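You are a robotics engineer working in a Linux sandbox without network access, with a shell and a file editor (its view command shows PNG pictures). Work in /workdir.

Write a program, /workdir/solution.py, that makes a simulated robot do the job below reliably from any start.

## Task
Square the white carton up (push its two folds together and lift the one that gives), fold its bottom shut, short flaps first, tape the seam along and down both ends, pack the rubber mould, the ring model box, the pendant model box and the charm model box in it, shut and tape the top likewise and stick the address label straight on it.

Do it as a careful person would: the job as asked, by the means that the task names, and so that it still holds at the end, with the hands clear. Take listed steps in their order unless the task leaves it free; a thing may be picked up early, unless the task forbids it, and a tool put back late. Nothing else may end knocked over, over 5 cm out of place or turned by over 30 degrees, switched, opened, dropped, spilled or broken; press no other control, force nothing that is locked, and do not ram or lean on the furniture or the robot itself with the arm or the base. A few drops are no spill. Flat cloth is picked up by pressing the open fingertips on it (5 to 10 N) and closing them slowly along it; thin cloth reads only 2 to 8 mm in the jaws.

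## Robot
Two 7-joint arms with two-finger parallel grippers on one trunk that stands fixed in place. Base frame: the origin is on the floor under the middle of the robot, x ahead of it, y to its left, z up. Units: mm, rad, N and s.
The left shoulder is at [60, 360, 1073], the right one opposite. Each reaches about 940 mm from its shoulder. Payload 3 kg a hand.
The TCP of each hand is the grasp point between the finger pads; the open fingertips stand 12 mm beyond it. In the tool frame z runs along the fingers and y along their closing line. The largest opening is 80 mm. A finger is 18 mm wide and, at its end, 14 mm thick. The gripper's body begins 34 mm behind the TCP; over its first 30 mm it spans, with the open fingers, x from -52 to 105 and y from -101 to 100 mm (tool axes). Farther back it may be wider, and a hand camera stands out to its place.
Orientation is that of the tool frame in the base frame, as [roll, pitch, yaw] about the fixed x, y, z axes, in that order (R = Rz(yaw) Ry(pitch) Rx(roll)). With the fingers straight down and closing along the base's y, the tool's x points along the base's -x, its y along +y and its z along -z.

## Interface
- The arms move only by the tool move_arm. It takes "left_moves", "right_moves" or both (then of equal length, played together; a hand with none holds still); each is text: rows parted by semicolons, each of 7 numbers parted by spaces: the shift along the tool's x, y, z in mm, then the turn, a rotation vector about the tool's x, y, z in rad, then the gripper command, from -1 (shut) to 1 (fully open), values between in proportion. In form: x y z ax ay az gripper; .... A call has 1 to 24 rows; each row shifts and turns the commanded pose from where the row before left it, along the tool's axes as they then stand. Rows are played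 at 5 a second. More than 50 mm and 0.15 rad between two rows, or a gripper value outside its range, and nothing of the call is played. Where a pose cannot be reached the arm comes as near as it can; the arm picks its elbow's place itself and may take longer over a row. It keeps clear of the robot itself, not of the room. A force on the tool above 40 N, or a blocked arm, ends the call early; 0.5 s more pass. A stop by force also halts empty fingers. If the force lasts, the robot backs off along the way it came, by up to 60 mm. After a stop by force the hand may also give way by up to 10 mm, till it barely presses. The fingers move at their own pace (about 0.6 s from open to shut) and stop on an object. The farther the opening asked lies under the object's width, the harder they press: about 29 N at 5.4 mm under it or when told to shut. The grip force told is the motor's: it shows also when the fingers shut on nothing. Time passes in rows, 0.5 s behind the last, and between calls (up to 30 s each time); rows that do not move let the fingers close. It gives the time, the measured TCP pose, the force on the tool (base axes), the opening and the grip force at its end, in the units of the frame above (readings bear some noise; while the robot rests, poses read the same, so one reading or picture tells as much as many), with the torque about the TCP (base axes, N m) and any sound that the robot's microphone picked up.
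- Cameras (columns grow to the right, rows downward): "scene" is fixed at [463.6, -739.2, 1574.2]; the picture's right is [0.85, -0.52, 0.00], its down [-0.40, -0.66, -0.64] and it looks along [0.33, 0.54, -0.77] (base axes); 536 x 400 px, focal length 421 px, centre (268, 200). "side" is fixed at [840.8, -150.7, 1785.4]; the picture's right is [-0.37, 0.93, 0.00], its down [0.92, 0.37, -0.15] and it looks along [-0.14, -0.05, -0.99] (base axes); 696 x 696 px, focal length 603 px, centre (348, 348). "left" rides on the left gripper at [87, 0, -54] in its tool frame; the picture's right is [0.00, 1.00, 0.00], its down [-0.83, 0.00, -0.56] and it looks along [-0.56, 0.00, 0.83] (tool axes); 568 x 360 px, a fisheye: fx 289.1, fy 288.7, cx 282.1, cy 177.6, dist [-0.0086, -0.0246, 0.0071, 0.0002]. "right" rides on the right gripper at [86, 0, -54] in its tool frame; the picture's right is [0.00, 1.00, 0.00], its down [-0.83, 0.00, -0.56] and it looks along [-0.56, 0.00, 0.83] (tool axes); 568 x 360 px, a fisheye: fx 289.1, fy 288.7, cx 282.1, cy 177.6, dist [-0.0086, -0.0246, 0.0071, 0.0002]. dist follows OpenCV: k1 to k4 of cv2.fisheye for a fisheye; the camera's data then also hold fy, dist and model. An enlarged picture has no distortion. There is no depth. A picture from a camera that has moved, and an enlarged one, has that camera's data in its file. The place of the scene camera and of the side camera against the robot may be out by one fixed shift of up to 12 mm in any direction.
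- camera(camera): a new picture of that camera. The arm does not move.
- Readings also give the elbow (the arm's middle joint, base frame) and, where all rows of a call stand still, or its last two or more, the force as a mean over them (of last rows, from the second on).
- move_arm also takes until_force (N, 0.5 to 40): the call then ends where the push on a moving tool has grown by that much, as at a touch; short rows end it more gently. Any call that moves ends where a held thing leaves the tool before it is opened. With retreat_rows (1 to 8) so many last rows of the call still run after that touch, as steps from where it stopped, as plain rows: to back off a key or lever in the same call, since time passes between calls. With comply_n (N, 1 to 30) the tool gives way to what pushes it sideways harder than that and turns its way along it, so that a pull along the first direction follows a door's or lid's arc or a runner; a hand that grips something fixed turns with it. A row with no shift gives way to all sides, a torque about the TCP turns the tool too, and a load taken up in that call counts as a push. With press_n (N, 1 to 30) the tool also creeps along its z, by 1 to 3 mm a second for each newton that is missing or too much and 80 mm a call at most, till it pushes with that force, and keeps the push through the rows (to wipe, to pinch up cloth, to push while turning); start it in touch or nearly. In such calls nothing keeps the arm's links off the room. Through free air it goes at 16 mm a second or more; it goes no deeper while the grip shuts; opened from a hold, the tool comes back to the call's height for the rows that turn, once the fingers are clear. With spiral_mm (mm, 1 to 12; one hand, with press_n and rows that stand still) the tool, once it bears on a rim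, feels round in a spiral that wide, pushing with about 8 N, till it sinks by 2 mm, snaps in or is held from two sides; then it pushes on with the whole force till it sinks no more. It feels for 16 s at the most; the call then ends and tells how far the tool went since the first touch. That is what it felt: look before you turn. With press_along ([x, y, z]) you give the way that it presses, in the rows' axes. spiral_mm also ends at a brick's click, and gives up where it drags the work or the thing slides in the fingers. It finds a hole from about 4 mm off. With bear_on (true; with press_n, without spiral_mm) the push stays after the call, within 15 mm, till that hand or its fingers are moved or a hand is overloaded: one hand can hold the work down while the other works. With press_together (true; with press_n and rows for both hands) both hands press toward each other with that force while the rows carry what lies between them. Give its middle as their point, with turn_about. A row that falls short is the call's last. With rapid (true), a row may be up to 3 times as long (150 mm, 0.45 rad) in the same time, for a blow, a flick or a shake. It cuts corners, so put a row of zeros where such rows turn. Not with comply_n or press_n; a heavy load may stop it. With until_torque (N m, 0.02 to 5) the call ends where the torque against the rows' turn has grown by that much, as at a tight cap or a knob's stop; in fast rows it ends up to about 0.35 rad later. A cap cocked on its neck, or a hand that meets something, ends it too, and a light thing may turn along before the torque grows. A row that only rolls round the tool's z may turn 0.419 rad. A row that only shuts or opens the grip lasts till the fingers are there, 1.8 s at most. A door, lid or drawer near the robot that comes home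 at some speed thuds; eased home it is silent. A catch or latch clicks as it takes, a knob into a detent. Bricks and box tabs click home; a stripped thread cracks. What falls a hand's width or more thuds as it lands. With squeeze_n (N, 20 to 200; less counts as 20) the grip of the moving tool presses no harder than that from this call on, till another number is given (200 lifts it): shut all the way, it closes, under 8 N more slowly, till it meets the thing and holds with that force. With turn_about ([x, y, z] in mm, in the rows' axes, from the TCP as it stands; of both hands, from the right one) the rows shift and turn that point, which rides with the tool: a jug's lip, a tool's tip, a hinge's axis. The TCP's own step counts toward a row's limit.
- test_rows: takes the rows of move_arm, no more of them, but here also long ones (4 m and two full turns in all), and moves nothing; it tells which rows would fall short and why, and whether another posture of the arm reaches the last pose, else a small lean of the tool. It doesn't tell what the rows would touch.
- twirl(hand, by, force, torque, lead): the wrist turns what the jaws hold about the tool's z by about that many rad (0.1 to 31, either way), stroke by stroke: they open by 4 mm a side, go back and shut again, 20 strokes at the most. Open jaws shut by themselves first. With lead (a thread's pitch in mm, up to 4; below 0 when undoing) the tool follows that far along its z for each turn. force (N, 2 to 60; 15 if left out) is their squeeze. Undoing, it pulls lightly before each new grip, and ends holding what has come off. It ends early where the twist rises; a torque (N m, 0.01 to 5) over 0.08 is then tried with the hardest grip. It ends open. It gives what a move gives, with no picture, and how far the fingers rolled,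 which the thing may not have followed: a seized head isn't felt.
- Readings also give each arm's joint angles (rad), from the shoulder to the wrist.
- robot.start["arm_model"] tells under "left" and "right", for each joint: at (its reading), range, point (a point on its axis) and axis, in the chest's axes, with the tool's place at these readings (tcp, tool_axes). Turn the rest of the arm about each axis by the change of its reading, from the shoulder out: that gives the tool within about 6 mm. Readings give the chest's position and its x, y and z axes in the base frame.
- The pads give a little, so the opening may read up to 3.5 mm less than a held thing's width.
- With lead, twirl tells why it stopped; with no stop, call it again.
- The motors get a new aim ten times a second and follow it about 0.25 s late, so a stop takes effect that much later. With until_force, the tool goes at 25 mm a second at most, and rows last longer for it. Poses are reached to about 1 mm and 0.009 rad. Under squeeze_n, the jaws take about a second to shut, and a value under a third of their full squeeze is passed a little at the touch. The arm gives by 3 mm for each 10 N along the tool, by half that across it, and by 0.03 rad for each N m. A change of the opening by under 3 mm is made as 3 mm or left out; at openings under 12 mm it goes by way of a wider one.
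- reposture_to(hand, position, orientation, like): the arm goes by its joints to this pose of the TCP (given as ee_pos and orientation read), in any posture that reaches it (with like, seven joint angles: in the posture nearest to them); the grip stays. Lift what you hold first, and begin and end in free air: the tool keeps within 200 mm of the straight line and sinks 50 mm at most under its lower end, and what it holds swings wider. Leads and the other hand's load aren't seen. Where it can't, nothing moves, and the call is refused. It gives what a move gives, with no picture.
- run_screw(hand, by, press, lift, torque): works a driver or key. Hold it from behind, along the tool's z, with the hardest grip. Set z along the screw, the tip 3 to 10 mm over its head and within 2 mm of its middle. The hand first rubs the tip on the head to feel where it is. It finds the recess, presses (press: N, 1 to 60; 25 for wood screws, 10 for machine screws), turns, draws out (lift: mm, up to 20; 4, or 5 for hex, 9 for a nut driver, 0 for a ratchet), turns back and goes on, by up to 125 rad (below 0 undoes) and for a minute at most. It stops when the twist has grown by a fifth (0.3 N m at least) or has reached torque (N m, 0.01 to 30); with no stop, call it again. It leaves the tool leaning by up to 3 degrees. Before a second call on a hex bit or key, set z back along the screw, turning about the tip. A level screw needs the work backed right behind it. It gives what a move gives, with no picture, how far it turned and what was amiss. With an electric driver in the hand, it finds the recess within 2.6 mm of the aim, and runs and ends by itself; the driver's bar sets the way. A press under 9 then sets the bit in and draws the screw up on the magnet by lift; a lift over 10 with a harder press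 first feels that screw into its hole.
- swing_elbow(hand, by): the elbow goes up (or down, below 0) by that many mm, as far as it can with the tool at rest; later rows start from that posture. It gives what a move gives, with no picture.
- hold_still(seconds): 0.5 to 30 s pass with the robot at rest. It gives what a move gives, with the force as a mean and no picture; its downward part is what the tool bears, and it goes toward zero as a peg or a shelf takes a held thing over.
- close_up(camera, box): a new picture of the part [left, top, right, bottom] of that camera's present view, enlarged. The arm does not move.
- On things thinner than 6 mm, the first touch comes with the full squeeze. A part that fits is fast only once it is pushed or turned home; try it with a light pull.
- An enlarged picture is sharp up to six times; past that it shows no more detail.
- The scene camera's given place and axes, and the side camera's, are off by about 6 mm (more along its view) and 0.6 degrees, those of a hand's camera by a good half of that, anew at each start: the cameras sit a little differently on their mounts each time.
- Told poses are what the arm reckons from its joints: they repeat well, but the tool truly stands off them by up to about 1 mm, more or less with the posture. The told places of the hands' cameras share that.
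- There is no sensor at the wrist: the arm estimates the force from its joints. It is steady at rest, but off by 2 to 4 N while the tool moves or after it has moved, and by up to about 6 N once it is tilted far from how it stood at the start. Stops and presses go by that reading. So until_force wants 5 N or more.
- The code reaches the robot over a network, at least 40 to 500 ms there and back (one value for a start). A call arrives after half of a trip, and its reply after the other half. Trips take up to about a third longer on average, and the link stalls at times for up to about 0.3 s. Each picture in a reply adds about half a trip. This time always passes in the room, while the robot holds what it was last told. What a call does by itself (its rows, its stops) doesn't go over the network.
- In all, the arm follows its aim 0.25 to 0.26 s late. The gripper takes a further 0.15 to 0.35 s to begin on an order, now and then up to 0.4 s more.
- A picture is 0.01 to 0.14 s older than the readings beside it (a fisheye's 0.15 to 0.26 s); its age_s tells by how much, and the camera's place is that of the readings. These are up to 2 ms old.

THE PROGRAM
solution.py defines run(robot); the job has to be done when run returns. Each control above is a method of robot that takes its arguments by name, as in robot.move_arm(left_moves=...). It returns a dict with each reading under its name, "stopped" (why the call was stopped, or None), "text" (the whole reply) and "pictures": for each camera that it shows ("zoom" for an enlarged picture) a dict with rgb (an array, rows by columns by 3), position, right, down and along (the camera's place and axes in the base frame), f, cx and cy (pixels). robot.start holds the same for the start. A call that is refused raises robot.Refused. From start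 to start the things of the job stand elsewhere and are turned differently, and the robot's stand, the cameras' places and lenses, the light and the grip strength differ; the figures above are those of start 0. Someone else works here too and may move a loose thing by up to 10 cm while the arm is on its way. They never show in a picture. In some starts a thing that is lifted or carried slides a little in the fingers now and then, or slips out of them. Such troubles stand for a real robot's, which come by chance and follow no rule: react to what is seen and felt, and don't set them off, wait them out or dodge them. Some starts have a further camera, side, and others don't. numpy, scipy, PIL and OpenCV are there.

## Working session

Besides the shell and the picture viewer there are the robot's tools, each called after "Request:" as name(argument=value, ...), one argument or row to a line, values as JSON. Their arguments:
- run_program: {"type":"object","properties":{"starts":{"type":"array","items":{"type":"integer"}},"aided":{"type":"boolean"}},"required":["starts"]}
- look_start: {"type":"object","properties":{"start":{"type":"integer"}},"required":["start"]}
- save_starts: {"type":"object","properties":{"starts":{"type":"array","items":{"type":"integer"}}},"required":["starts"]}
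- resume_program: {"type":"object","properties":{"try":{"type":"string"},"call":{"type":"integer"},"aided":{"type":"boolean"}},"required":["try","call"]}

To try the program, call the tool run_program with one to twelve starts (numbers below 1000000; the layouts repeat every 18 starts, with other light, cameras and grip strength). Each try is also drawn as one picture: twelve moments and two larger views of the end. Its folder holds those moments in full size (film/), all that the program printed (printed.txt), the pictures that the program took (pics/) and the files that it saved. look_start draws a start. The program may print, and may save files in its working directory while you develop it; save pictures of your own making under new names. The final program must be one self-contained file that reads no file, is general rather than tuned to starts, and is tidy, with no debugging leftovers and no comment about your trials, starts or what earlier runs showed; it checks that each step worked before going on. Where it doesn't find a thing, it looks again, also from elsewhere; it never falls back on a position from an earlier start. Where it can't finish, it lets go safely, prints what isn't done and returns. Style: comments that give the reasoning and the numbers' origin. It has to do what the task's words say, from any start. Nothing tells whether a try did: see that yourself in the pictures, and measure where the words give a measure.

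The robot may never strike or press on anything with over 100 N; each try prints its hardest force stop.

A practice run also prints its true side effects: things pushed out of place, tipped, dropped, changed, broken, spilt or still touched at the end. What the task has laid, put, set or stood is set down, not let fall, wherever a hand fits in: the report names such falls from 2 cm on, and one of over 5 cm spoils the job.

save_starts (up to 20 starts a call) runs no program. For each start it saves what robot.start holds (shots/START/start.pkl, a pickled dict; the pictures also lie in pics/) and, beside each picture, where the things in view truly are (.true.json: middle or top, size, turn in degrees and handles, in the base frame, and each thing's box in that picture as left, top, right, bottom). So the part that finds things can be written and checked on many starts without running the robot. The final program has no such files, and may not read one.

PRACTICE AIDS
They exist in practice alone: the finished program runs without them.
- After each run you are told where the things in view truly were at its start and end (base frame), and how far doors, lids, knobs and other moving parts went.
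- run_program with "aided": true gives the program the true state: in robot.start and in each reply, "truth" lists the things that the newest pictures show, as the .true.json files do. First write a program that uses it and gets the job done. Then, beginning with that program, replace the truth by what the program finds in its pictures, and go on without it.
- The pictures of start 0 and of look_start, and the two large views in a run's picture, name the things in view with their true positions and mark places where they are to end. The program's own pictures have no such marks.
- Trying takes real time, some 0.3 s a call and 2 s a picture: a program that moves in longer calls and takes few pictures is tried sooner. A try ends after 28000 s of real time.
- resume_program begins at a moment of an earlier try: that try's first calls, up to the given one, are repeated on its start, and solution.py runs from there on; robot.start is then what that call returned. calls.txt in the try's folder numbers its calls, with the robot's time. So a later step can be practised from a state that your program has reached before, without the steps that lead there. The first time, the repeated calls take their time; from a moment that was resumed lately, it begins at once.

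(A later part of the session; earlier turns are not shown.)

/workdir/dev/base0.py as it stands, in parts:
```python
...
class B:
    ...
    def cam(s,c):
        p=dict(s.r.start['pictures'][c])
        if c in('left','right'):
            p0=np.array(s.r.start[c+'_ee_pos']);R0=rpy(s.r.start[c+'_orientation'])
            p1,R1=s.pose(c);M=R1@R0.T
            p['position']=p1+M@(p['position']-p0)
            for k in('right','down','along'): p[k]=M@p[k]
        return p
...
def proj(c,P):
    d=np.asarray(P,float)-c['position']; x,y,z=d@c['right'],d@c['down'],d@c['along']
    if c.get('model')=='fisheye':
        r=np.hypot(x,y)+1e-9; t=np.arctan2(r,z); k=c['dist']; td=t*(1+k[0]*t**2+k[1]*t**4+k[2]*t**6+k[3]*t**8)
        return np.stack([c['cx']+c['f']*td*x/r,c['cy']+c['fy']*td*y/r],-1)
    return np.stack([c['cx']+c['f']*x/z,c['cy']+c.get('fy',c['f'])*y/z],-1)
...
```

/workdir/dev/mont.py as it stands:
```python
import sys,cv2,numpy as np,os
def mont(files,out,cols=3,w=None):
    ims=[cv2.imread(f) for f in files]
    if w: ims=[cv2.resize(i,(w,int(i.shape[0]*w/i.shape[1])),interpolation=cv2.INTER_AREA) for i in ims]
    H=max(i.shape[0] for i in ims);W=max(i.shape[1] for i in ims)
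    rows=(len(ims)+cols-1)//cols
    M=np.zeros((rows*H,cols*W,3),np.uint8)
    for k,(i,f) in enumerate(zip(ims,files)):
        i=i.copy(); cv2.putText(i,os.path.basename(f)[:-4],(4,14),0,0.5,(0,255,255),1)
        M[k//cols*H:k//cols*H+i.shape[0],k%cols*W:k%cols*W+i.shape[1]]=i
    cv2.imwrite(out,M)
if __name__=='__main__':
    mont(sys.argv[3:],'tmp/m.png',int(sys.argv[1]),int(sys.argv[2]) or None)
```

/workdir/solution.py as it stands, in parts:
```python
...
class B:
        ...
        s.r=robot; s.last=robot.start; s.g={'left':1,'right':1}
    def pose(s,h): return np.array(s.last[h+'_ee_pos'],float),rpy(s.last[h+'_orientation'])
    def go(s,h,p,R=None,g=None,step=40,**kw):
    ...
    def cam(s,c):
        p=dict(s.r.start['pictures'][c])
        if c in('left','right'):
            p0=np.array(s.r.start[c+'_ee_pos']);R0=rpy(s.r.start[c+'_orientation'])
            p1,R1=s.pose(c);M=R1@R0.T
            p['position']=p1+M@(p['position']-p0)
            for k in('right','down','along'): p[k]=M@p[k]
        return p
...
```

View /workdir/tmp/m.png

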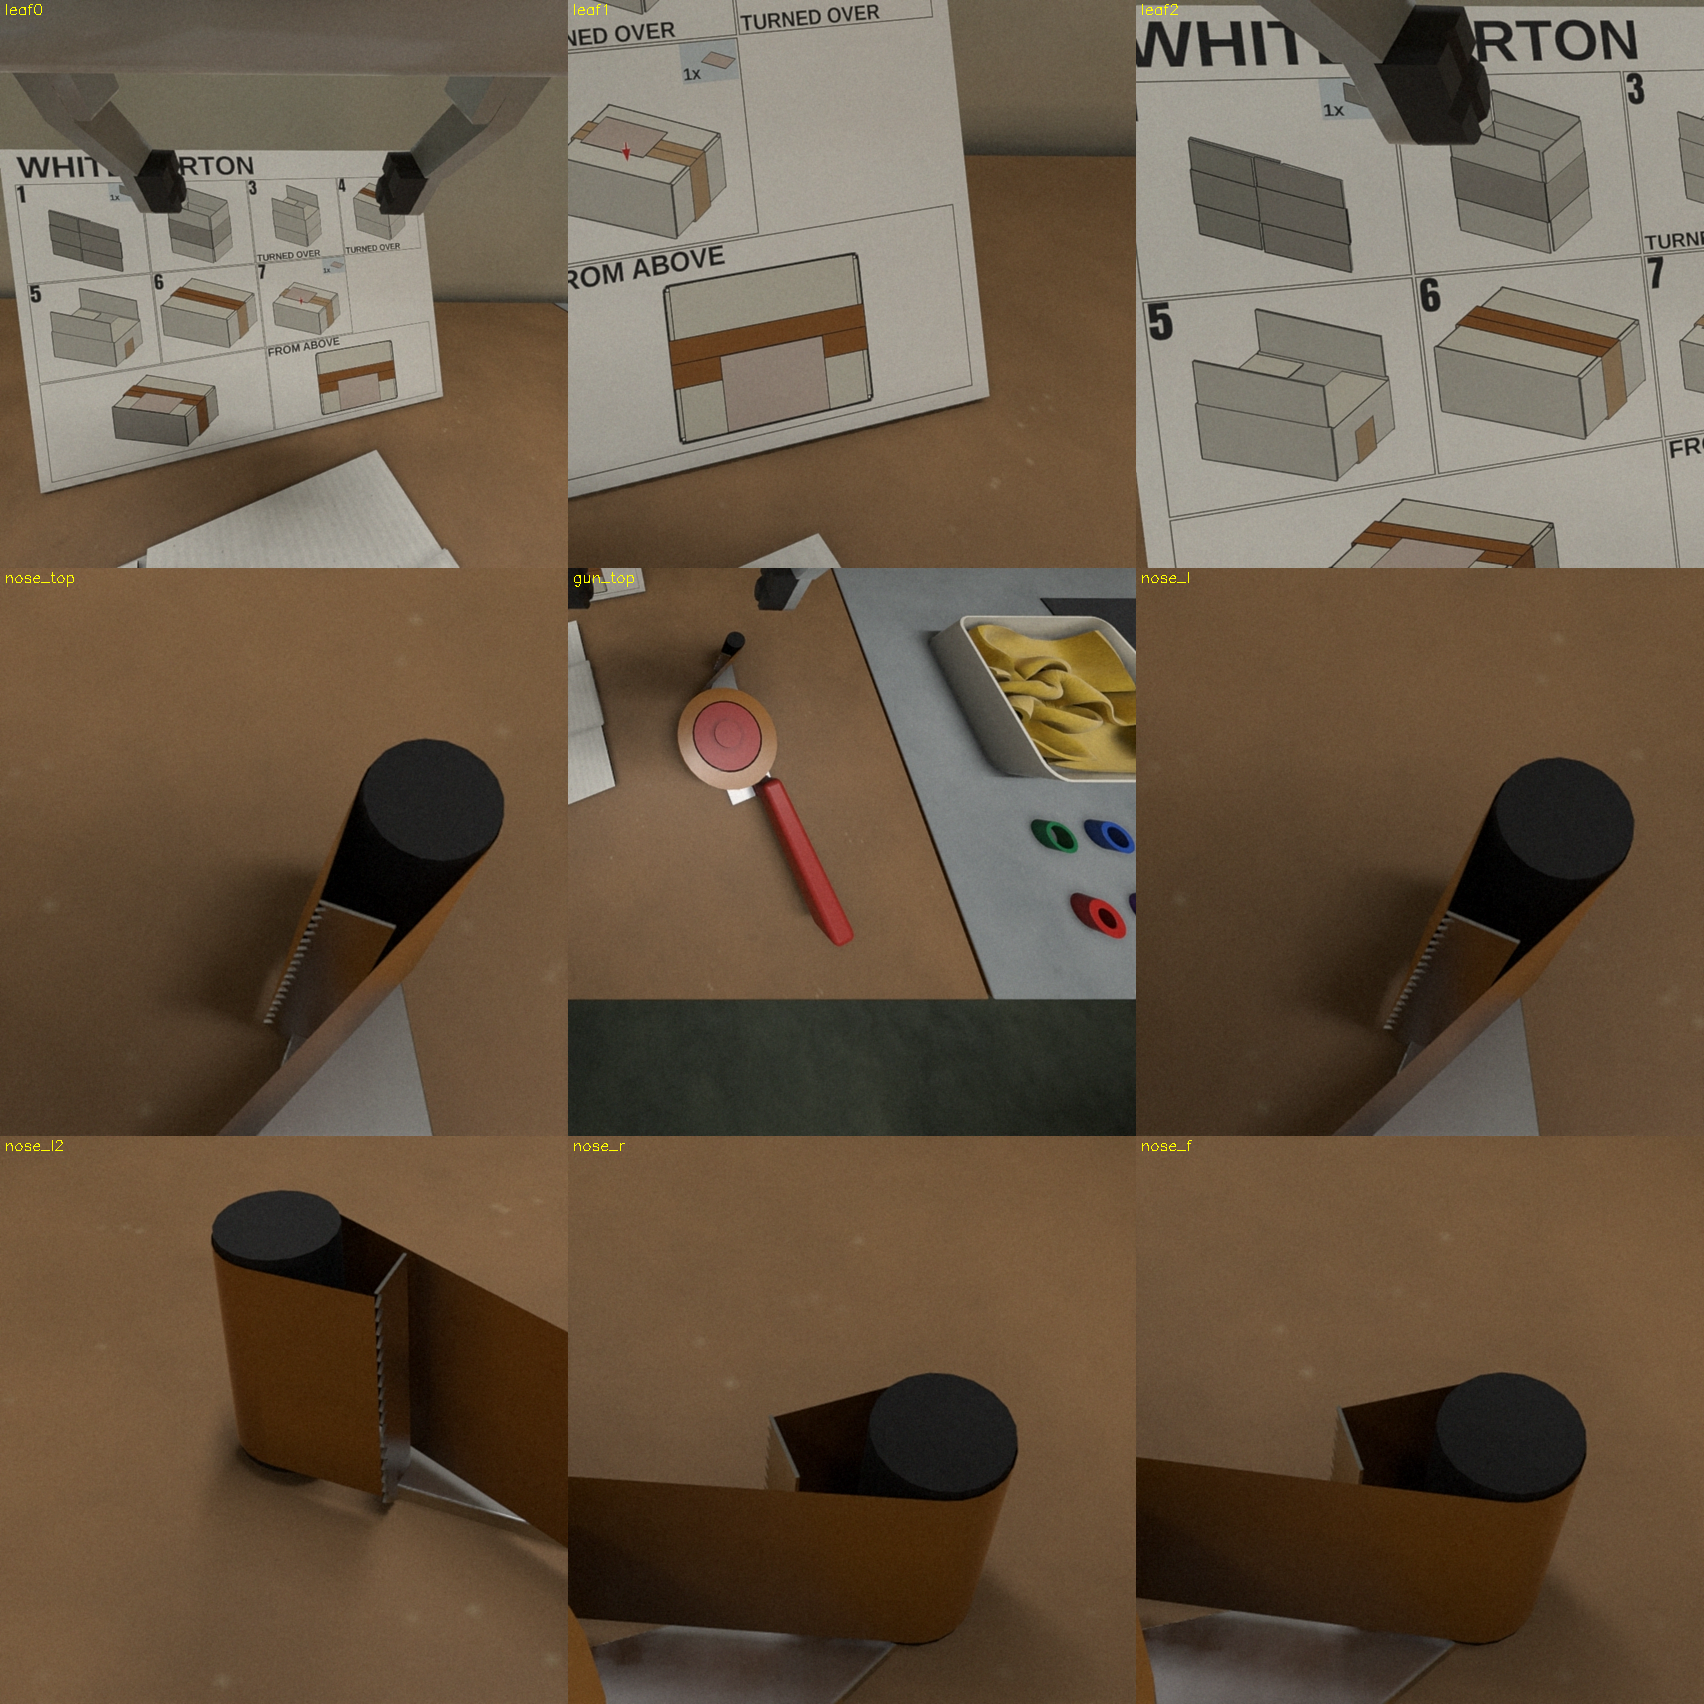

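```bash
cd /workdir; cat > tmp/ortho.py <<'EOF'
import sys; sys.path.insert(0,'dev')
from base0 import *
import pickle
ims=[]
for s in range(18):
    d=pickle.load(open(f'shots/{s}/start.pkl','rb'))
    k=3.0
    xs=np.arange(1150,250,-k); ys=np.arange(500,-950,-k)
    X,Y=np.meshgrid(xs,ys,indexing='ij'); P=np.stack([X,Y,X*0+742],-1)
    out=np.zeros(X.shape+(3,),np.uint8)
    for c in ['scene','side','left','right']:
        p=d['pictures'][c]; uv=proj(p,P).astype(np.float32)
        im=cv2.remap(p['rgb'],uv[...,0],uv[...,1],cv2.INTER_LINEAR)
        H,W=p['rgb'].shape[:2]
        ok=(uv[...,0]>0)&(uv[...,0]<W-1)&(uv[...,1]>0)&(uv[...,1]<H-1)
        if c in('left','right'): ok&=(uv[...,1]<245)&(np.hypot(uv[...,0]-284,uv[...,1]-180)<280)
        if c=='right': ok&=Y<-50
        if c=='left': ok&=Y>-50
        out[ok]=im[ok]
    out=out[:,:,::-1].copy()
    for x in range(300,1150,100):
        for y in range(-900,500,100): cv2.circle(out,(int((500-y)/k),int((1150-x)/k)),2 if (y==0 or x==500) else 1,(0,255,255) if (y==0 or x==500) else (255,255,0),-1)
    cv2.putText(out,str(s),(5,22),0,0.8,(0,255,255),2)
    ims.append(out)
cv2.imwrite('tmp/m.png',np.vstack([np.hstack(ims[i*3:i*3+3]) for i in range(6)]))
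EOF
python3 tmp/ortho.py
```

```text
(no output)
```

View /workdir/tmp/m.png

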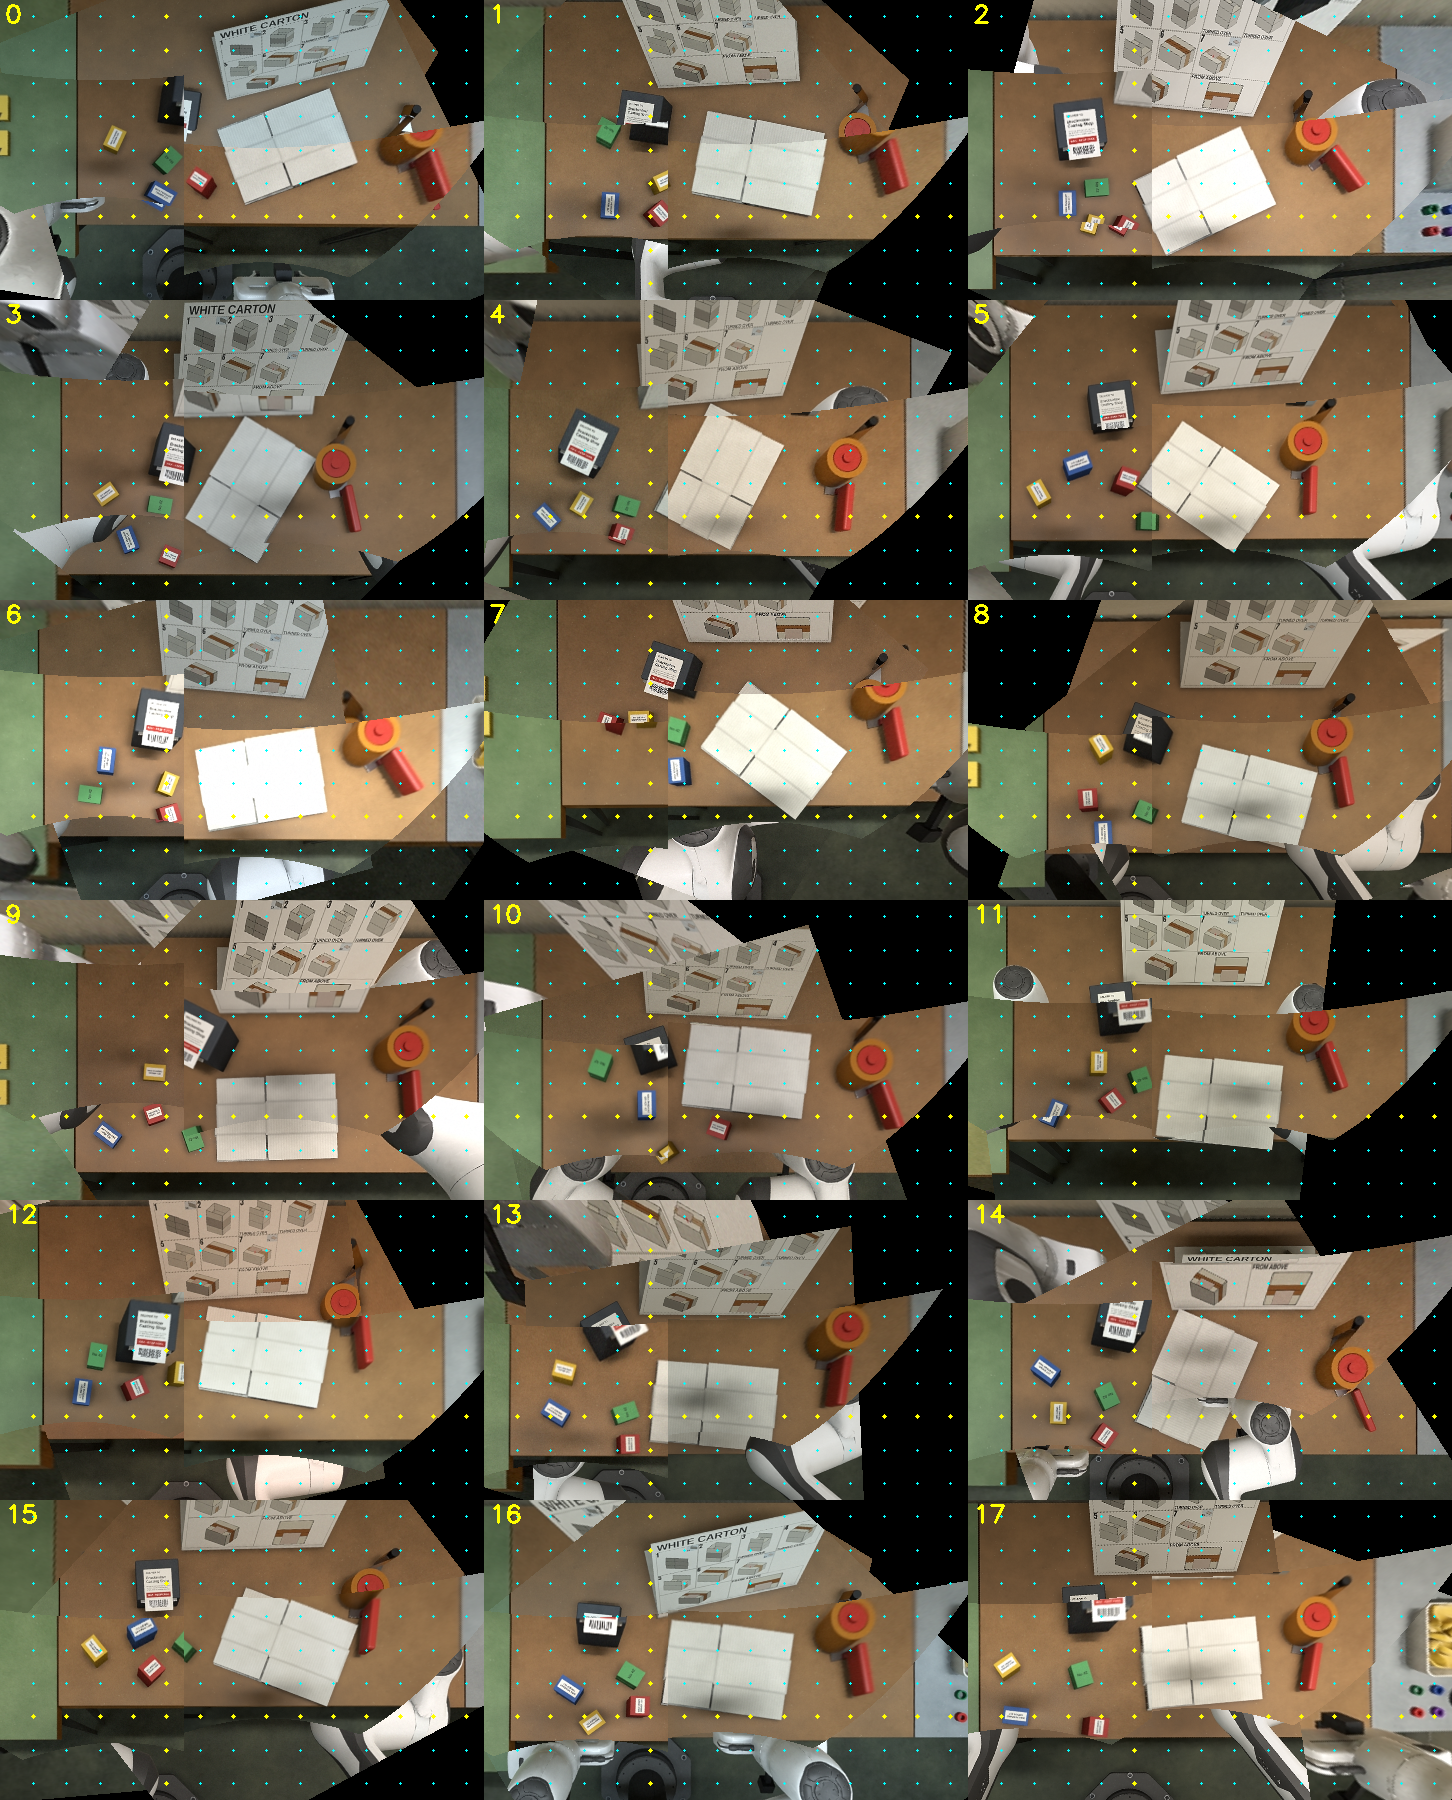

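```bash
cd /workdir; cat > dev/base1.py <<'EOF'
import numpy as np, cv2, time, json, pickle
from scipy.spatial.transform import Rotation as Rot
A=lambda *v: np.array(v,float)
X,Y,Z=np.eye(3)
def rpy(o): return Rot.from_euler('xyz',o).as_matrix()
def unit(v):
    v=np.asarray(v,float); return v/np.linalg.norm(v)
def rot(ax,deg): return Rot.from_rotvec(unit(ax)*np.radians(deg)).as_matrix()
def rvec(R): return Rot.from_matrix(R).as_rotvec()
def rmat(v): return Rot.from_rotvec(v).as_matrix()
def frame(z,y=None,x=None):
    z=unit(z)
    if y is None: y=np.cross(z,x)
    y=np.asarray(y,float); y=unit(y-z*(y@z)); return np.column_stack([np.cross(y,z),y,z])
def proj(c,P):
    d=np.asarray(P,float)-c['position']; x,y,z=d@c['right'],d@c['down'],d@c['along']
    if c.get('model')=='fisheye':
        r=np.hypot(x,y)+1e-9; t=np.arctan2(r,z); k=c['dist']; td=t*(1+k[0]*t**2+k[1]*t**4+k[2]*t**6+k[3]*t**8)
        return np.stack([c['cx']+c['f']*td*x/r,c['cy']+c['fy']*td*y/r],-1)
    return np.stack([c['cx']+c['f']*x/z,c['cy']+c.get('fy',c['f'])*y/z],-1)
def campose(pos,target,right):
    al=unit(np.array(target,float)-pos); r=np.array(right,float); r=unit(r-al*(r@al)); dn=np.cross(al,r)
    R=np.column_stack([r,dn,al])@np.array([[0,1,0],[-0.828,0,-0.561],[-0.561,0,0.828]])
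    R=Rot.from_matrix(R).as_matrix()
    return np.array(pos)-R@[86.5,0,-54],R
class B:
    def __init__(s,robot):
        s.r=robot; s.last=robot.start; s.g={h:robot.start[h+'_opening'] if robot.start[h+'_finger_force']<3 else 0 for h in('left','right')}
        s.cmd={h:s.pose(h) for h in s.g}; s.n=0; s.cams={}; s.camref={}
        for c,p in robot.start['pictures'].items(): s.note(c,p)
    def note(s,c,p):
        s.cams[c]=p
        if c in s.g: s.camref[c]=s.pose(c)
    def pose(s,h): return np.array(s.last[h+'_ee_pos'],float),rpy(s.last[h+'_orientation'])
    def F(s,h): return np.array(s.last[h+'_force'])
    def mv(s,left=None,right=None,step=40,astep=0.14,rest=0,**kw):
        W={h:(w if isinstance(w,list) else [w]) for h,w in(('left',left),('right',right)) if w is not None}
        N=max(len(w) for w in W.values()); cur={h:(*s.cmd[h],s.g[h]) for h in W}; seq={h:[] for h in W}
        for k in range(N):
            nx={}
            for h in W:
                w=tuple(W[h][min(k,len(W[h])-1)])+(None,None)
                nx[h]=tuple(c if v is None else (np.asarray(v,float) if i<2 else v) for i,(c,v) in enumerate(zip(cur[h],w)))
            n=max(1,int(np.ceil(max(max(np.linalg.norm(nx[h][0]-cur[h][0])/step,np.linalg.norm(rvec(cur[h][1].T@nx[h][1]))/astep) for h in W))))
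            for h in W:
                rv=rvec(cur[h][1].T@nx[h][1])
                for i in range(1,n+1): seq[h].append((cur[h][0]+(nx[h][0]-cur[h][0])*i/n,cur[h][1]@rmat(rv*i/n),nx[h][2]))
            cur=nx
        for h in W: seq[h]+=[seq[h][-1]]*rest
        N=len(seq[h])
        for i in range(0,N,24):
            a={}
            for h in W:
                p,R=s.base(h); rows=[]
                for p1,R1,g in seq[h][i:i+24]:
                    rows.append(' '.join('%.4f'%x for x in [*(R.T@(p1-p)),*rvec(R.T@R1),np.clip(g/40-1,-1,1)])); p,R=p1,R1
                a[h+'_moves']=';'.join(rows); s.cmd[h]=(p,R); s.g[h]=g
            s.last=s.r.move_arm(**a,**kw)
            for k,v in s.last.items():
                if k not in s.r.start and 'allow' not in k and k not in('truth',) and 'mean' not in k: print('   !',k,':',v)
            if s.last['stopped'] or kw.get('press_n') or kw.get('comply_n'):
                for h in W: s.cmd[h]=s.pose(h)
            for h in W:
                e=np.linalg.norm(s.cmd[h][0]-s.pose(h)[0]); ea=np.linalg.norm(rvec(s.cmd[h][1].T@s.pose(h)[1]))
                if e>6 or ea>0.05: print('   OFF',h,(s.pose(h)[0]-s.cmd[h][0]).round(1),round(ea,3)); s.cmd[h]=s.pose(h)
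            if s.last['stopped']: print('   STOP',s.last['stopped']); break
        return s.last
    def base(s,h): return s.cmd[h]
    def go(s,h,p=None,R=None,g=None,**kw): return s.mv(**{h:(p,R,g)},**kw)
    def rel(s,h,d,R=None,g=None,**kw): return s.go(h,s.cmd[h][0]+d,R,g,**kw)
    def grip(s,h,g,**kw): return s.go(h,None,None,g,**kw)
    def repost(s,h,p,R,like=None):
        kw={} if like is None else {'like':[float(x) for x in like]}
        s.last=s.r.reposture_to(hand=h,position=[float(x) for x in p],orientation=Rot.from_matrix(R).as_euler('xyz').tolist(),**kw)
        s.cmd[h]=s.pose(h)
    def wait(s,t): s.last=s.r.hold_still(seconds=t)
    def st(s,tag,hs=('left','right')):
        print(tag,'t=%.1f'%s.last['time'],' | '.join('%s p%s F%s o%.1f'%(h[0],s.last[h+'_ee_pos'],s.last[h+'_force'],s.last[h+'_opening']) for h in hs))
    def cam(s,c):
        if c not in s.cams: s.note(c,s.r.camera(camera=c)['pictures'][c])
        p=dict(s.cams[c])
        if c in('left','right'):
            p0,R0=s.camref[c]; p1,R1=s.pose(c);M=R1@R0.T
            p['position']=p1+M@(p['position']-p0)
            for k in('right','down','along'): p[k]=M@p[k]
        return p
    def keep(s,c,z,name):
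        im=z['rgb'][:,:,::-1]
        if c in('left','right'): im=im[::-1,::-1]
        s.n+=1; name='v%02d_%s'%(s.n,name)
        cv2.imwrite(name+'.png',im); pickle.dump(dict(z,poses={h:s.pose(h) for h in s.g},truth=s.truth),open(name+'.pkl','wb'))
        return z
    def snap(s,c,name):
        r=s.r.camera(camera=c); s.truth=r.get('truth'); return s.keep(c,r['pictures'][c],name)
    def zoom(s,c,P,rad,name):
        p=s.cam(c); uv=proj(p,[P])[0]; r=rad/np.linalg.norm(np.array(P)-p['position'])*p['f']
        H,W=p['rgb'].shape[:2]
        box=[int(max(0,uv[0]-r)),int(max(0,uv[1]-r)),int(min(W,uv[0]+r)),int(min(H,uv[1]+r))]
        r=s.r.close_up(camera=c,box=box); s.truth=r.get('truth')
        return s.keep(c,r['pictures']['zoom'],name)
    def T(s,tr=None): return {t['name']:t for t in (tr or s.last.get('truth') or [])}
    def tr(s,tag='',tr=None,more=()):
        T=s.T(tr); o=[]
        for n,t in sorted(T.items()):
            if 'now' in t and 'carton' in n: o.append(''.join(w[0] for w in n.replace('back','K').split()[2:])+'=%d'%t['now'])
            elif n=='white carton' or any(m in n for m in more): o.append('%s %s y%s t%s'%(n,t.get('centre',t.get('top')),t['yaw'],t.get('tilt')))
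        print('  T',tag,' '.join(o))
EOF
cat > dev/e1.py <<'EOF'
def run(robot):
    b=B(robot)
    D=frame(-Z,Y)
    # is a call's base the commanded or the measured pose?
    b.go('left',[560,180,800],D,0)
    b.go('left',[560,180,750],until_force=8); b.st('touch',['left'])
    for i in range(3): b.go('left',rest=3); b.st('zero',['left'])
    for i in range(3): b.rel('left',-2*Z,rest=3); b.st('-2',['left']); print(b.cmd['left'][0])
    for i in range(3): b.go('left',rest=3); b.st('zero',['left'])
    b.go('right',[550,-200,1000]); b.st('other',['left'])
    b.wait(3); b.st('wait',['left'])
    print(b.last['text'])
    b.go('left',[560,180,800]); b.st('up',['left'])
    b.go('left',[520,150,1000],D,80); b.st('up',['left'])
    P=A(520,150,1060)
    b.go('right',*campose(P+[0,-300,-60],P,[-1,0,0])); b.st('r'); print(b.last['right_joint angles'])
    b.zoom('right',P,150,'hand_side')
    b.zoom('right',P-50*Z,60,'fing_side')
    b.go('left',None,frame(-Z,x=Y))
    b.zoom('right',P,150,'hand_back')
    b.zoom('right',P-50*Z,70,'fing_back')
    b.grip('left',0)
    b.zoom('right',P-50*Z,50,'fing_shut')
    b.go('left',None,D)
    b.go('left',None,frame(-Z,x=-Y))
    b.zoom('right',P,150,'hand_front')
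EOF
cat dev/base1.py dev/e1.py > solution.py
```

```text
(no output)
```

Request:
run_program(
  starts=[13],
  aided=true,
)

```text
start 13: the program ran to its end; ended at 42 s after 26 calls; force stops 0; side effects: none; picture: runs/004_start13/film.png
truly, at the start (base frame, mm): white carton middle [541.0, -111.0, 742.0], turned -96.0 degrees; rubber mould middle [510.0, 80.0, 750.0], turned 19.0 degrees; white carton inside top [500.0, -107.0, 818.0], turned -96.0 degrees; ring model box middle [417.0, 76.0, 758.0], turned 2.0 degrees; pendant model box middle [506.0, 281.0, 755.0], turned 59.0 degrees; charm model box middle [623.0, 258.0, 755.0], turned -105.0 degrees; address label middle [719.0, 113.0, 815.0], turned -61.0 degrees; white carton left wall middle [544.0, -81.0, 748.0], turned to 2.0 degrees (shut 90.0, open 0.0); white carton back wall middle [526.0, -261.0, 751.0], turned to 178.0 degrees (shut 90.0, open 0.0); white carton front top flap middle [627.0, -120.0, 742.0], turned to 0.0 degrees (shut 90.0, open 0.0); white carton left top flap middle [626.0, -90.0, 748.0], turned to 0.0 degrees (shut 90.0, open 0.0); white carton back top flap middle [612.0, -269.0, 751.0], turned to 0.0 degrees (shut 90.0, open 0.0); white carton front bottom flap middle [456.0, -103.0, 742.0], turned to 0.0 degrees (shut 90.0, open 0.0); white carton left bottom flap middle [462.0, -73.0, 748.0], turned to 0.0 degrees (shut 90.0, open 0.0); white carton back bottom flap middle [440.0, -252.0, 751.0], turned to 0.0 degrees (shut 90.0, open 0.0); white carton right wall middle [523.0, -291.0, 744.0], turned to 2.0 degrees (shut 90.0, open 0.0)
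truly, at the end (base frame, mm): white carton middle [541.0, -111.0, 742.0], turned -96.0 degrees; rubber mould middle [510.0, 80.0, 750.0], turned 19.0 degrees; white carton inside top [500.0, -107.0, 818.0], turned -96.0 degrees; ring model box middle [417.0, 76.0, 758.0], turned 2.0 degrees; pendant model box middle [506.0, 281.0, 755.0], turned 59.0 degrees; charm model box middle [623.0, 258.0, 755.0], turned -105.0 degrees; address label middle [719.0, 113.0, 815.0], turned -61.0 degrees; white carton left wall middle [544.0, -81.0, 748.0], turned to 2.0 degrees (shut 90.0, open 0.0); white carton left bottom flap middle [462.0, -73.0, 748.0], turned to 0.0 degrees (shut 90.0, open 0.0); label feeder middle [741.0, 125.0, 777.0], turned -61.0 degrees; white carton front bottom flap middle [456.0, -103.0, 742.0], turned to 0.0 degrees (shut 90.0, open 0.0); white carton left top flap middle [626.0, -90.0, 748.0], turned to 0.0 degrees (shut 90.0, open 0.0); white carton front top flap middle [627.0, -120.0, 742.0], turned to 0.0 degrees (shut 90.0, open 0.0); white carton back wall middle [526.0, -261.0, 751.0], turned to 178.0 degrees (shut 90.0, open 0.0); white carton back bottom flap middle [440.0, -252.0, 751.0], turned to 0.0 degrees (shut 90.0, open 0.0); white carton back top flap middle [612.0, -269.0, 751.0], turned to 0.0 degrees (shut 90.0, open 0.0)
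truly, parts that move: white carton left wall turns from 90 (shut) to 0 (open) degrees: 2 at the start, 2 to 2 on the way, 2 at the end; white carton back wall turns from 90 (shut) to 0 (open) degrees: 178 at the start, 178 to 178 on the way, 178 at the end; white carton front top flap turns from 90 (shut) to 0 (open) degrees: 0 at the start, 0 to 0 on the way, 0 at the end; white carton left top flap turns from 90 (shut) to 0 (open) degrees: 0 at the start, 0 to 0 on the way, 0 at the end; white carton back top flap turns from 90 (shut) to 0 (open) degrees: 0 at the start, 0 to 0 on the way, 0 at the end; white carton front bottom flap turns from 90 (shut) to 0 (open) degrees: 0 at the start, 0 to 0 on the way, 0 at the end; white carton left bottom flap turns from 90 (shut) to 0 (open) degrees: 0 at the start, 0 to 0 on the way, 0 at the end; white carton back bottom flap turns from 90 (shut) to 0 (open) degrees: 0 at the start, 0 to 0 on the way, 0 at the end
   ! stopped in row 2 (left hand) : the force on the tool changed by as much as was asked; the commanded pose now lies on the row's line, as far along as the tool got
   STOP stopped in row 2 (left hand): the force on the tool changed by as much as was asked; the commanded pose now lies on the row's line, as far along as the tool got
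touch t=5.0 l p[559.8, 179.7, 752.7] F[1.3, 0.8, 1.0] o0.0
zero t=6.4 l p[559.8, 179.6, 752.7] F[1.5, 0.3, 0.8] o0.0
zero t=7.9 l p[559.8, 179.6, 752.7] F[1.5, 0.6, 0.8] o0.0
zero t=9.3 l p[559.8, 179.6, 752.7] F[1.5, 0.4, 0.8] o0.0
-2 t=10.8 l p[559.8, 179.6, 752.7] F[-0.3, 1.0, 5.5] o0.0
[559.8 179.7 750.7]
-2 t=12.3 l p[559.8, 179.6, 752.7] F[-2.2, 1.9, 10.3] o0.0
[559.8 179.7 748.7]
   OFF left [ 0.  -0.1  6. ] 0.003
-2 t=13.7 l p[559.8, 179.6, 752.7] F[-4.0, 2.7, 15.2] o0.0
[559.8 179.6 752.7]
zero t=15.2 l p[559.8, 179.6, 752.7] F[-4.0, 2.7, 15.4] o0.0
zero t=16.6 l p[559.8, 179.6, 752.7] F[-4.1, 2.5, 15.3] o0.0
zero t=18.1 l p[559.8, 179.6, 752.7] F[-4.1, 2.7, 15.2] o0.0
other t=19.7 l p[559.8, 179.6, 752.7] F[-4.1, 3.5, 15.4] o0.0
wait t=23.3 l p[559.8, 179.6, 752.7] F[-4.2, 3.4, 15.3] o0.0
time: 23.3
left_ee_pos: [559.8, 179.6, 752.7]
left_orientation: [-3.141, 0.0, -3.142]
left_force: [-4.2, 3.4, 15.3]
left_mean force: [-4.22, 3.35, 15.38]
left_moment: [-0.02, 0.06, 0.17]
left_opening: 0.0
left_finger_force: 28.3
left_joint angles: [0.215, 0.572, 0.108, 2.236, -0.178, 0.342, 0.473]
left_elbow: [293.0, 300.1, 1294.1]
right_ee_pos: [549.8, -200.0, 1000.2]
right_orientation: [-3.141, 0.002, -3.14]
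right_force: [-0.5, 0.8, -1.3]
right_mean force: [-0.39, 0.83, -1.37]
right_moment: [-0.08, -0.06, -0.1]
right_opening: 80.0
right_finger_force: 0.0
right_joint angles: [0.264, -0.009, 0.052, 2.276, 0.0, 0.873, 0.314]
right_elbow: [136.0, -335.0, 1390.0]
chest position: [-0.5, 0.1, 1073.0]
chest axes: [[1.0, 0.0, 0.0004], [0.0, 1.0, 0.0], [-0.0004, 0.0, 1.0]]
   OFF left [-0.3  0.4 -6.6] 0.003
up t=24.4 l p[559.7, 180.4, 793.4] F[-0.5, 0.8, 1.5] o0.0
up t=26.2 l p[519.3, 150.4, 1000.2] F[1.4, 0.8, 1.7] o79.6
r t=29.7 l p[519.2, 150.3, 1000.3] F[0.5, -1.1, 0.0] o79.6 | r p[520.4, -66.4, 1059.0] F[0.7, -0.9, -1.1] o80.0
[0.487, -0.03, -0.178, 2.351, 1.459, 1.077, -2.234]
```

```bash
cd /workdir; cat > dev/last.sh <<'EOF'
#!/bin/bash
# usage: last.sh cols width  -> prints newest run's log, montage of its v*.png into tmp/m.png
d=$(ls -d /workdir/runs/* | sort -V | tail -1); echo $d; cut -c1-${CUT:-260} $d/printed.txt | tail -${TAIL:-80}
cd /workdir; ls $d/v*.png >/dev/null 2>&1 && python3 dev/mont.py ${1:-3} ${2:-500} $d/v*.png
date
EOF
chmod +x dev/last.sh; dev/last.sh 3 520
```

```text
/workdir/runs/004_start13
   ! stopped in row 2 (left hand) : the force on the tool changed by as much as was asked; the commanded pose now lies on the row's line, as far along as the tool got
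   STOP stopped in row 2 (left hand): the force on the tool changed by as much as was asked; the commanded pose now lies on the row's line, as far along as the tool got
touch t=5.0 l p[559.8, 179.7, 752.7] F[1.3, 0.8, 1.0] o0.0
zero t=6.4 l p[559.8, 179.6, 752.7] F[1.5, 0.3, 0.8] o0.0
zero t=7.9 l p[559.8, 179.6, 752.7] F[1.5, 0.6, 0.8] o0.0
zero t=9.3 l p[559.8, 179.6, 752.7] F[1.5, 0.4, 0.8] o0.0
-2 t=10.8 l p[559.8, 179.6, 752.7] F[-0.3, 1.0, 5.5] o0.0
[559.8 179.7 750.7]
-2 t=12.3 l p[559.8, 179.6, 752.7] F[-2.2, 1.9, 10.3] o0.0
[559.8 179.7 748.7]
   OFF left [ 0.  -0.1  6. ] 0.003
-2 t=13.7 l p[559.8, 179.6, 752.7] F[-4.0, 2.7, 15.2] o0.0
[559.8 179.6 752.7]
zero t=15.2 l p[559.8, 179.6, 752.7] F[-4.0, 2.7, 15.4] o0.0
zero t=16.6 l p[559.8, 179.6, 752.7] F[-4.1, 2.5, 15.3] o0.0
zero t=18.1 l p[559.8, 179.6, 752.7] F[-4.1, 2.7, 15.2] o0.0
other t=19.7 l p[559.8, 179.6, 752.7] F[-4.1, 3.5, 15.4] o0.0
wait t=23.3 l p[559.8, 179.6, 752.7] F[-4.2, 3.4, 15.3] o0.0
time: 23.3
left_ee_pos: [559.8, 179.6, 752.7]
left_orientation: [-3.141, 0.0, -3.142]
left_force: [-4.2, 3.4, 15.3]
left_mean force: [-4.22, 3.35, 15.38]
left_moment: [-0.02, 0.06, 0.17]
left_opening: 0.0
left_finger_force: 28.3
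left_joint angles: [0.215, 0.572, 0.108, 2.236, -0.178, 0.342, 0.473]
left_elbow: [293.0, 300.1, 1294.1]
right_ee_pos: [549.8, -200.0, 1000.2]
right_orientation: [-3.141, 0.002, -3.14]
right_force: [-0.5, 0.8, -1.3]
right_mean force: [-0.39, 0.83, -1.37]
right_moment: [-0.08, -0.06, -0.1]
right_opening: 80.0
right_finger_force: 0.0
right_joint angles: [0.264, -0.009, 0.052, 2.276, 0.0, 0.873, 0.314]
right_elbow: [136.0, -335.0, 1390.0]
chest position: [-0.5, 0.1, 1073.0]
chest axes: [[1.0, 0.0, 0.0004], [0.0, 1.0, 0.0], [-0.0004, 0.0, 1.0]]
   OFF left [-0.3  0.4 -6.6] 0.003
up t=24.4 l p[559.7, 180.4, 793.4] F[-0.5, 0.8, 1.5] o0.0
up t=26.2 l p[519.3, 150.4, 1000.2] F[1.4, 0.8, 1.7] o79.6
r t=29.7 l p[519.2, 150.3, 1000.3] F[0.5, -1.1, 0.0] o79.6 | r p[520.4, -66.4, 1059.0] F[0.7, -0.9, -1.1] o80.0
[0.487, -0.03, -0.178, 2.351, 1.459, 1.077, -2.234]
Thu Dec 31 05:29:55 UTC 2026
```

View /workdir/tmp/m.png

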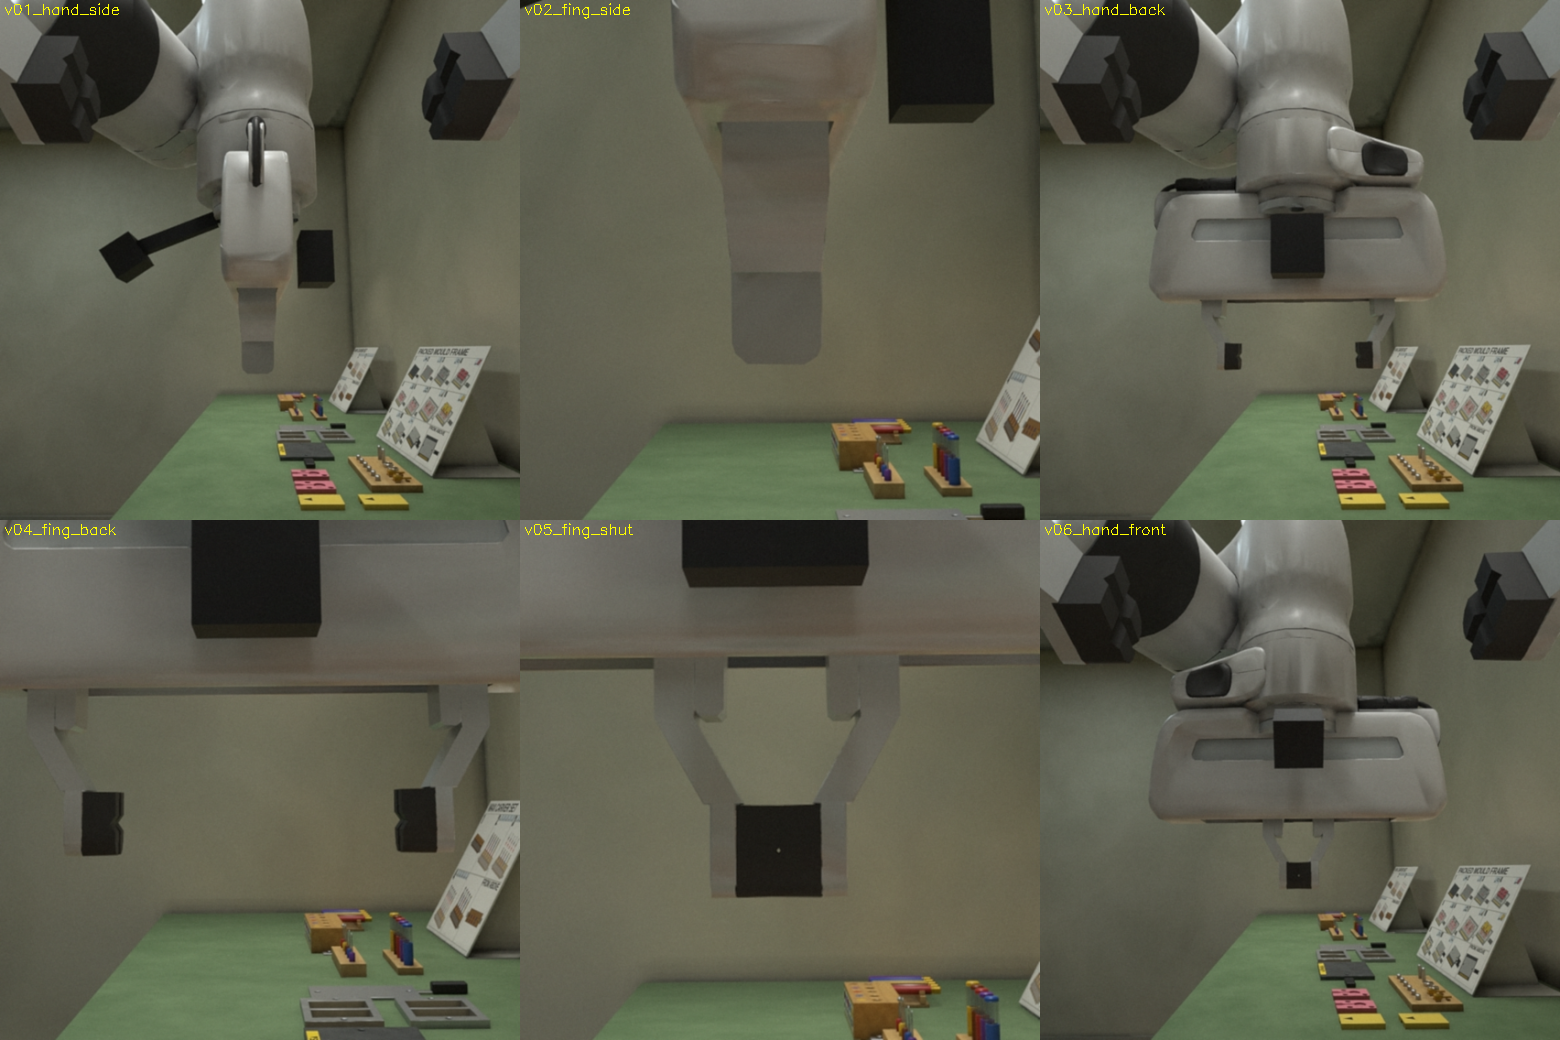

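```bash
cd /workdir; cat >> dev/base1.py <<'EOF'
import builtins
def print(*a):
    with open('log.txt','a') as f: builtins.print(*a,file=f)
EOF
sed -i 's/printed.txt/log.txt/' dev/last.sh
python3 - <<'EOF'
s=open('/workdir/dev/base1.py').read()
s=s.replace("and 'mean' not in k:","and 'mean' not in k and not k.startswith('stopped'):").replace("round(ea,3)); s.cmd[h]=s.pose(h)","round(ea,3))").replace("print('   STOP',s.last['stopped'])","print('   STOP',s.last['stopped'][:90])")
open('/workdir/dev/base1.py','w').write(s)
EOF
cat > dev/e1.py <<'EOF'
def run(robot):
    b=B(robot)
    T=b.T(); c=A(*T['white carton']['centre']); c[2]=740
    v=-unit(A(*T['white carton left wall']['axis'])); u=np.cross(v,Z)
    RL=frame(u-Z,x=u+Z); RR=frame(-Z,x=u)
    pl=c-u*(105+3+16); pr=c+u*(255+3+9)
    b.mv(left=(pl+100*Z,RL,50),right=(pr+100*Z+10*u,RR,50))
    b.mv(left=(pl+15*Z,),right=(pr+14*Z+10*u,)); b.st('down'); b.tr()
    b.rel('right',-40*u,until_force=6,step=3); b.st('touch'); b.tr()
    p0=b.cmd['right'][0]
    def arc(a,pre=0): 
        a=np.radians(a); return p0+(150-pre)*(np.cos(a)*u+np.sin(a)*Z)-150*u-5*Z
    b.go('right',arc(2,1.5),rest=2); b.st('pre'); b.tr()
    for a in (5,10,20,30):
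        b.mv(right=[(arc(a-2,1.5),),(arc(a,1.5),)],step=6,rest=2); b.st('a%d'%a); b.tr()
    b.zoom('scene',c+60*u+50*Z,250,'a30'); b.tr('',b.truth)
    b.mv(right=[(arc(a,1.5),) for a in (35,40,45,50,55)],step=8,rest=2); b.st('a55'); b.tr()
    b.zoom('scene',c+60*u+50*Z,250,'a55'); b.tr('',b.truth)
    b.rel('right',60*u,step=8); b.st('rel'); b.tr()
    b.zoom('scene',c+60*u+50*Z,250,'rel'); b.tr('',b.truth)
    b.wait(10)
    b.zoom('side',c+60*u+50*Z,250,'rel'); b.tr('',b.truth)
EOF
cat dev/base1.py dev/e1.py > solution.py
```

```text
(no output)
```

Request:
run_program(
  starts=[13],
  aided=true,
)

```text
start 13: the program ran to its end; ended at 32 s after 15 calls; force stops 1, the hardest at 44 N; side effects: pc carton left is still touched; picture: runs/005_start13/film.png
truly, at the start (base frame, mm): white carton middle [541.0, -111.0, 742.0], turned -96.0 degrees; rubber mould middle [510.0, 80.0, 750.0], turned 19.0 degrees; white carton inside top [500.0, -107.0, 818.0], turned -96.0 degrees; ring model box middle [417.0, 76.0, 758.0], turned 2.0 degrees; pendant model box middle [506.0, 281.0, 755.0], turned 59.0 degrees; charm model box middle [623.0, 258.0, 755.0], turned -105.0 degrees; address label middle [719.0, 113.0, 815.0], turned -61.0 degrees; white carton left wall middle [544.0, -81.0, 748.0], turned to 2.0 degrees (shut 90.0, open 0.0); white carton back wall middle [526.0, -261.0, 751.0], turned to 178.0 degrees (shut 90.0, open 0.0); white carton front top flap middle [627.0, -120.0, 742.0], turned to 0.0 degrees (shut 90.0, open 0.0); white carton left top flap middle [626.0, -90.0, 748.0], turned to 0.0 degrees (shut 90.0, open 0.0); white carton back top flap middle [612.0, -269.0, 751.0], turned to 0.0 degrees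 (shut 90.0, open 0.0); white carton front bottom flap middle [456.0, -103.0, 742.0], turned to 0.0 degrees (shut 90.0, open 0.0); white carton left bottom flap middle [462.0, -73.0, 748.0], turned to 0.0 degrees (shut 90.0, open 0.0); white carton back bottom flap middle [440.0, -252.0, 751.0], turned to 0.0 degrees (shut 90.0, open 0.0); white carton right wall middle [523.0, -291.0, 744.0], turned to 2.0 degrees (shut 90.0, open 0.0)
truly, at the end (base frame, mm): white carton middle [548.0, -79.0, 742.0], turned -96.0 degrees; rubber mould middle [510.0, 84.0, 750.0], turned 20.0 degrees; white carton inside top [506.0, -75.0, 818.0], turned -96.0 degrees; ring model box middle [417.0, 76.0, 758.0], turned 2.0 degrees; pendant model box middle [506.0, 281.0, 755.0], turned 59.0 degrees; charm model box middle [623.0, 258.0, 755.0], turned -105.0 degrees; address label middle [719.0, 113.0, 815.0], turned -61.0 degrees; white carton left wall middle [551.0, -49.0, 748.0], turned to 2.0 degrees (shut 90.0, open 0.0); white carton left bottom flap middle [469.0, -41.0, 748.0], turned to 0.1 degrees (shut 90.0, open 0.0); white carton left top flap middle [633.0, -58.0, 748.0], turned to 0.1 degrees (shut 90.0, open 0.0); white carton front bottom flap middle [462.0, -70.0, 742.0], turned to 0.0 degrees (shut 90.0, open 0.0); white carton front top flap middle [634.0, -89.0, 742.0], turned to 0.0 degrees (shut 90.0, open 0.0); white carton right wall middle [528.0, -259.0, 744.0], turned to 2.0 degrees (shut 90.0, open 0.0); white carton right bottom flap middle [447.0, -249.0, 744.0], turned to -0.0 degrees (shut 90.0, open 0.0); white carton right top flap middle [610.0, -267.0, 744.0], turned to -0.0 degrees (shut 90.0, open 0.0); white carton back wall middle [532.0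, -228.0, 751.0], turned to 178.0 degrees (shut 90.0, open 0.0)
truly, parts that move: white carton left wall turns from 90 (shut) to 0 (open) degrees: 2 at the start, 2 to 2 on the way, 2 at the end; white carton back wall turns from 90 (shut) to 0 (open) degrees: 178 at the start, 178 to 178 on the way, 178 at the end; white carton front top flap turns from 90 (shut) to 0 (open) degrees: 0 at the start, 0 to 0 on the way, 0 at the end; white carton left top flap turns from 90 (shut) to 0 (open) degrees: 0 at the start, 0 to 0.1 on the way, 0.1 at the end; white carton back top flap turns from 90 (shut) to 0 (open) degrees: 0 at the start, 0 to 0 on the way, 0 at the end; white carton front bottom flap turns from 90 (shut) to 0 (open) degrees: 0 at the start, 0 to 0 on the way, 0 at the end; white carton left bottom flap turns from 90 (shut) to 0 (open) degrees: 0 at the start, 0 to 0.1 on the way, 0.1 at the end; white carton back bottom flap turns from 90 (shut) to 0 (open) degrees: 0 at the start, 0 to 0 on the way, 0 at the end
```

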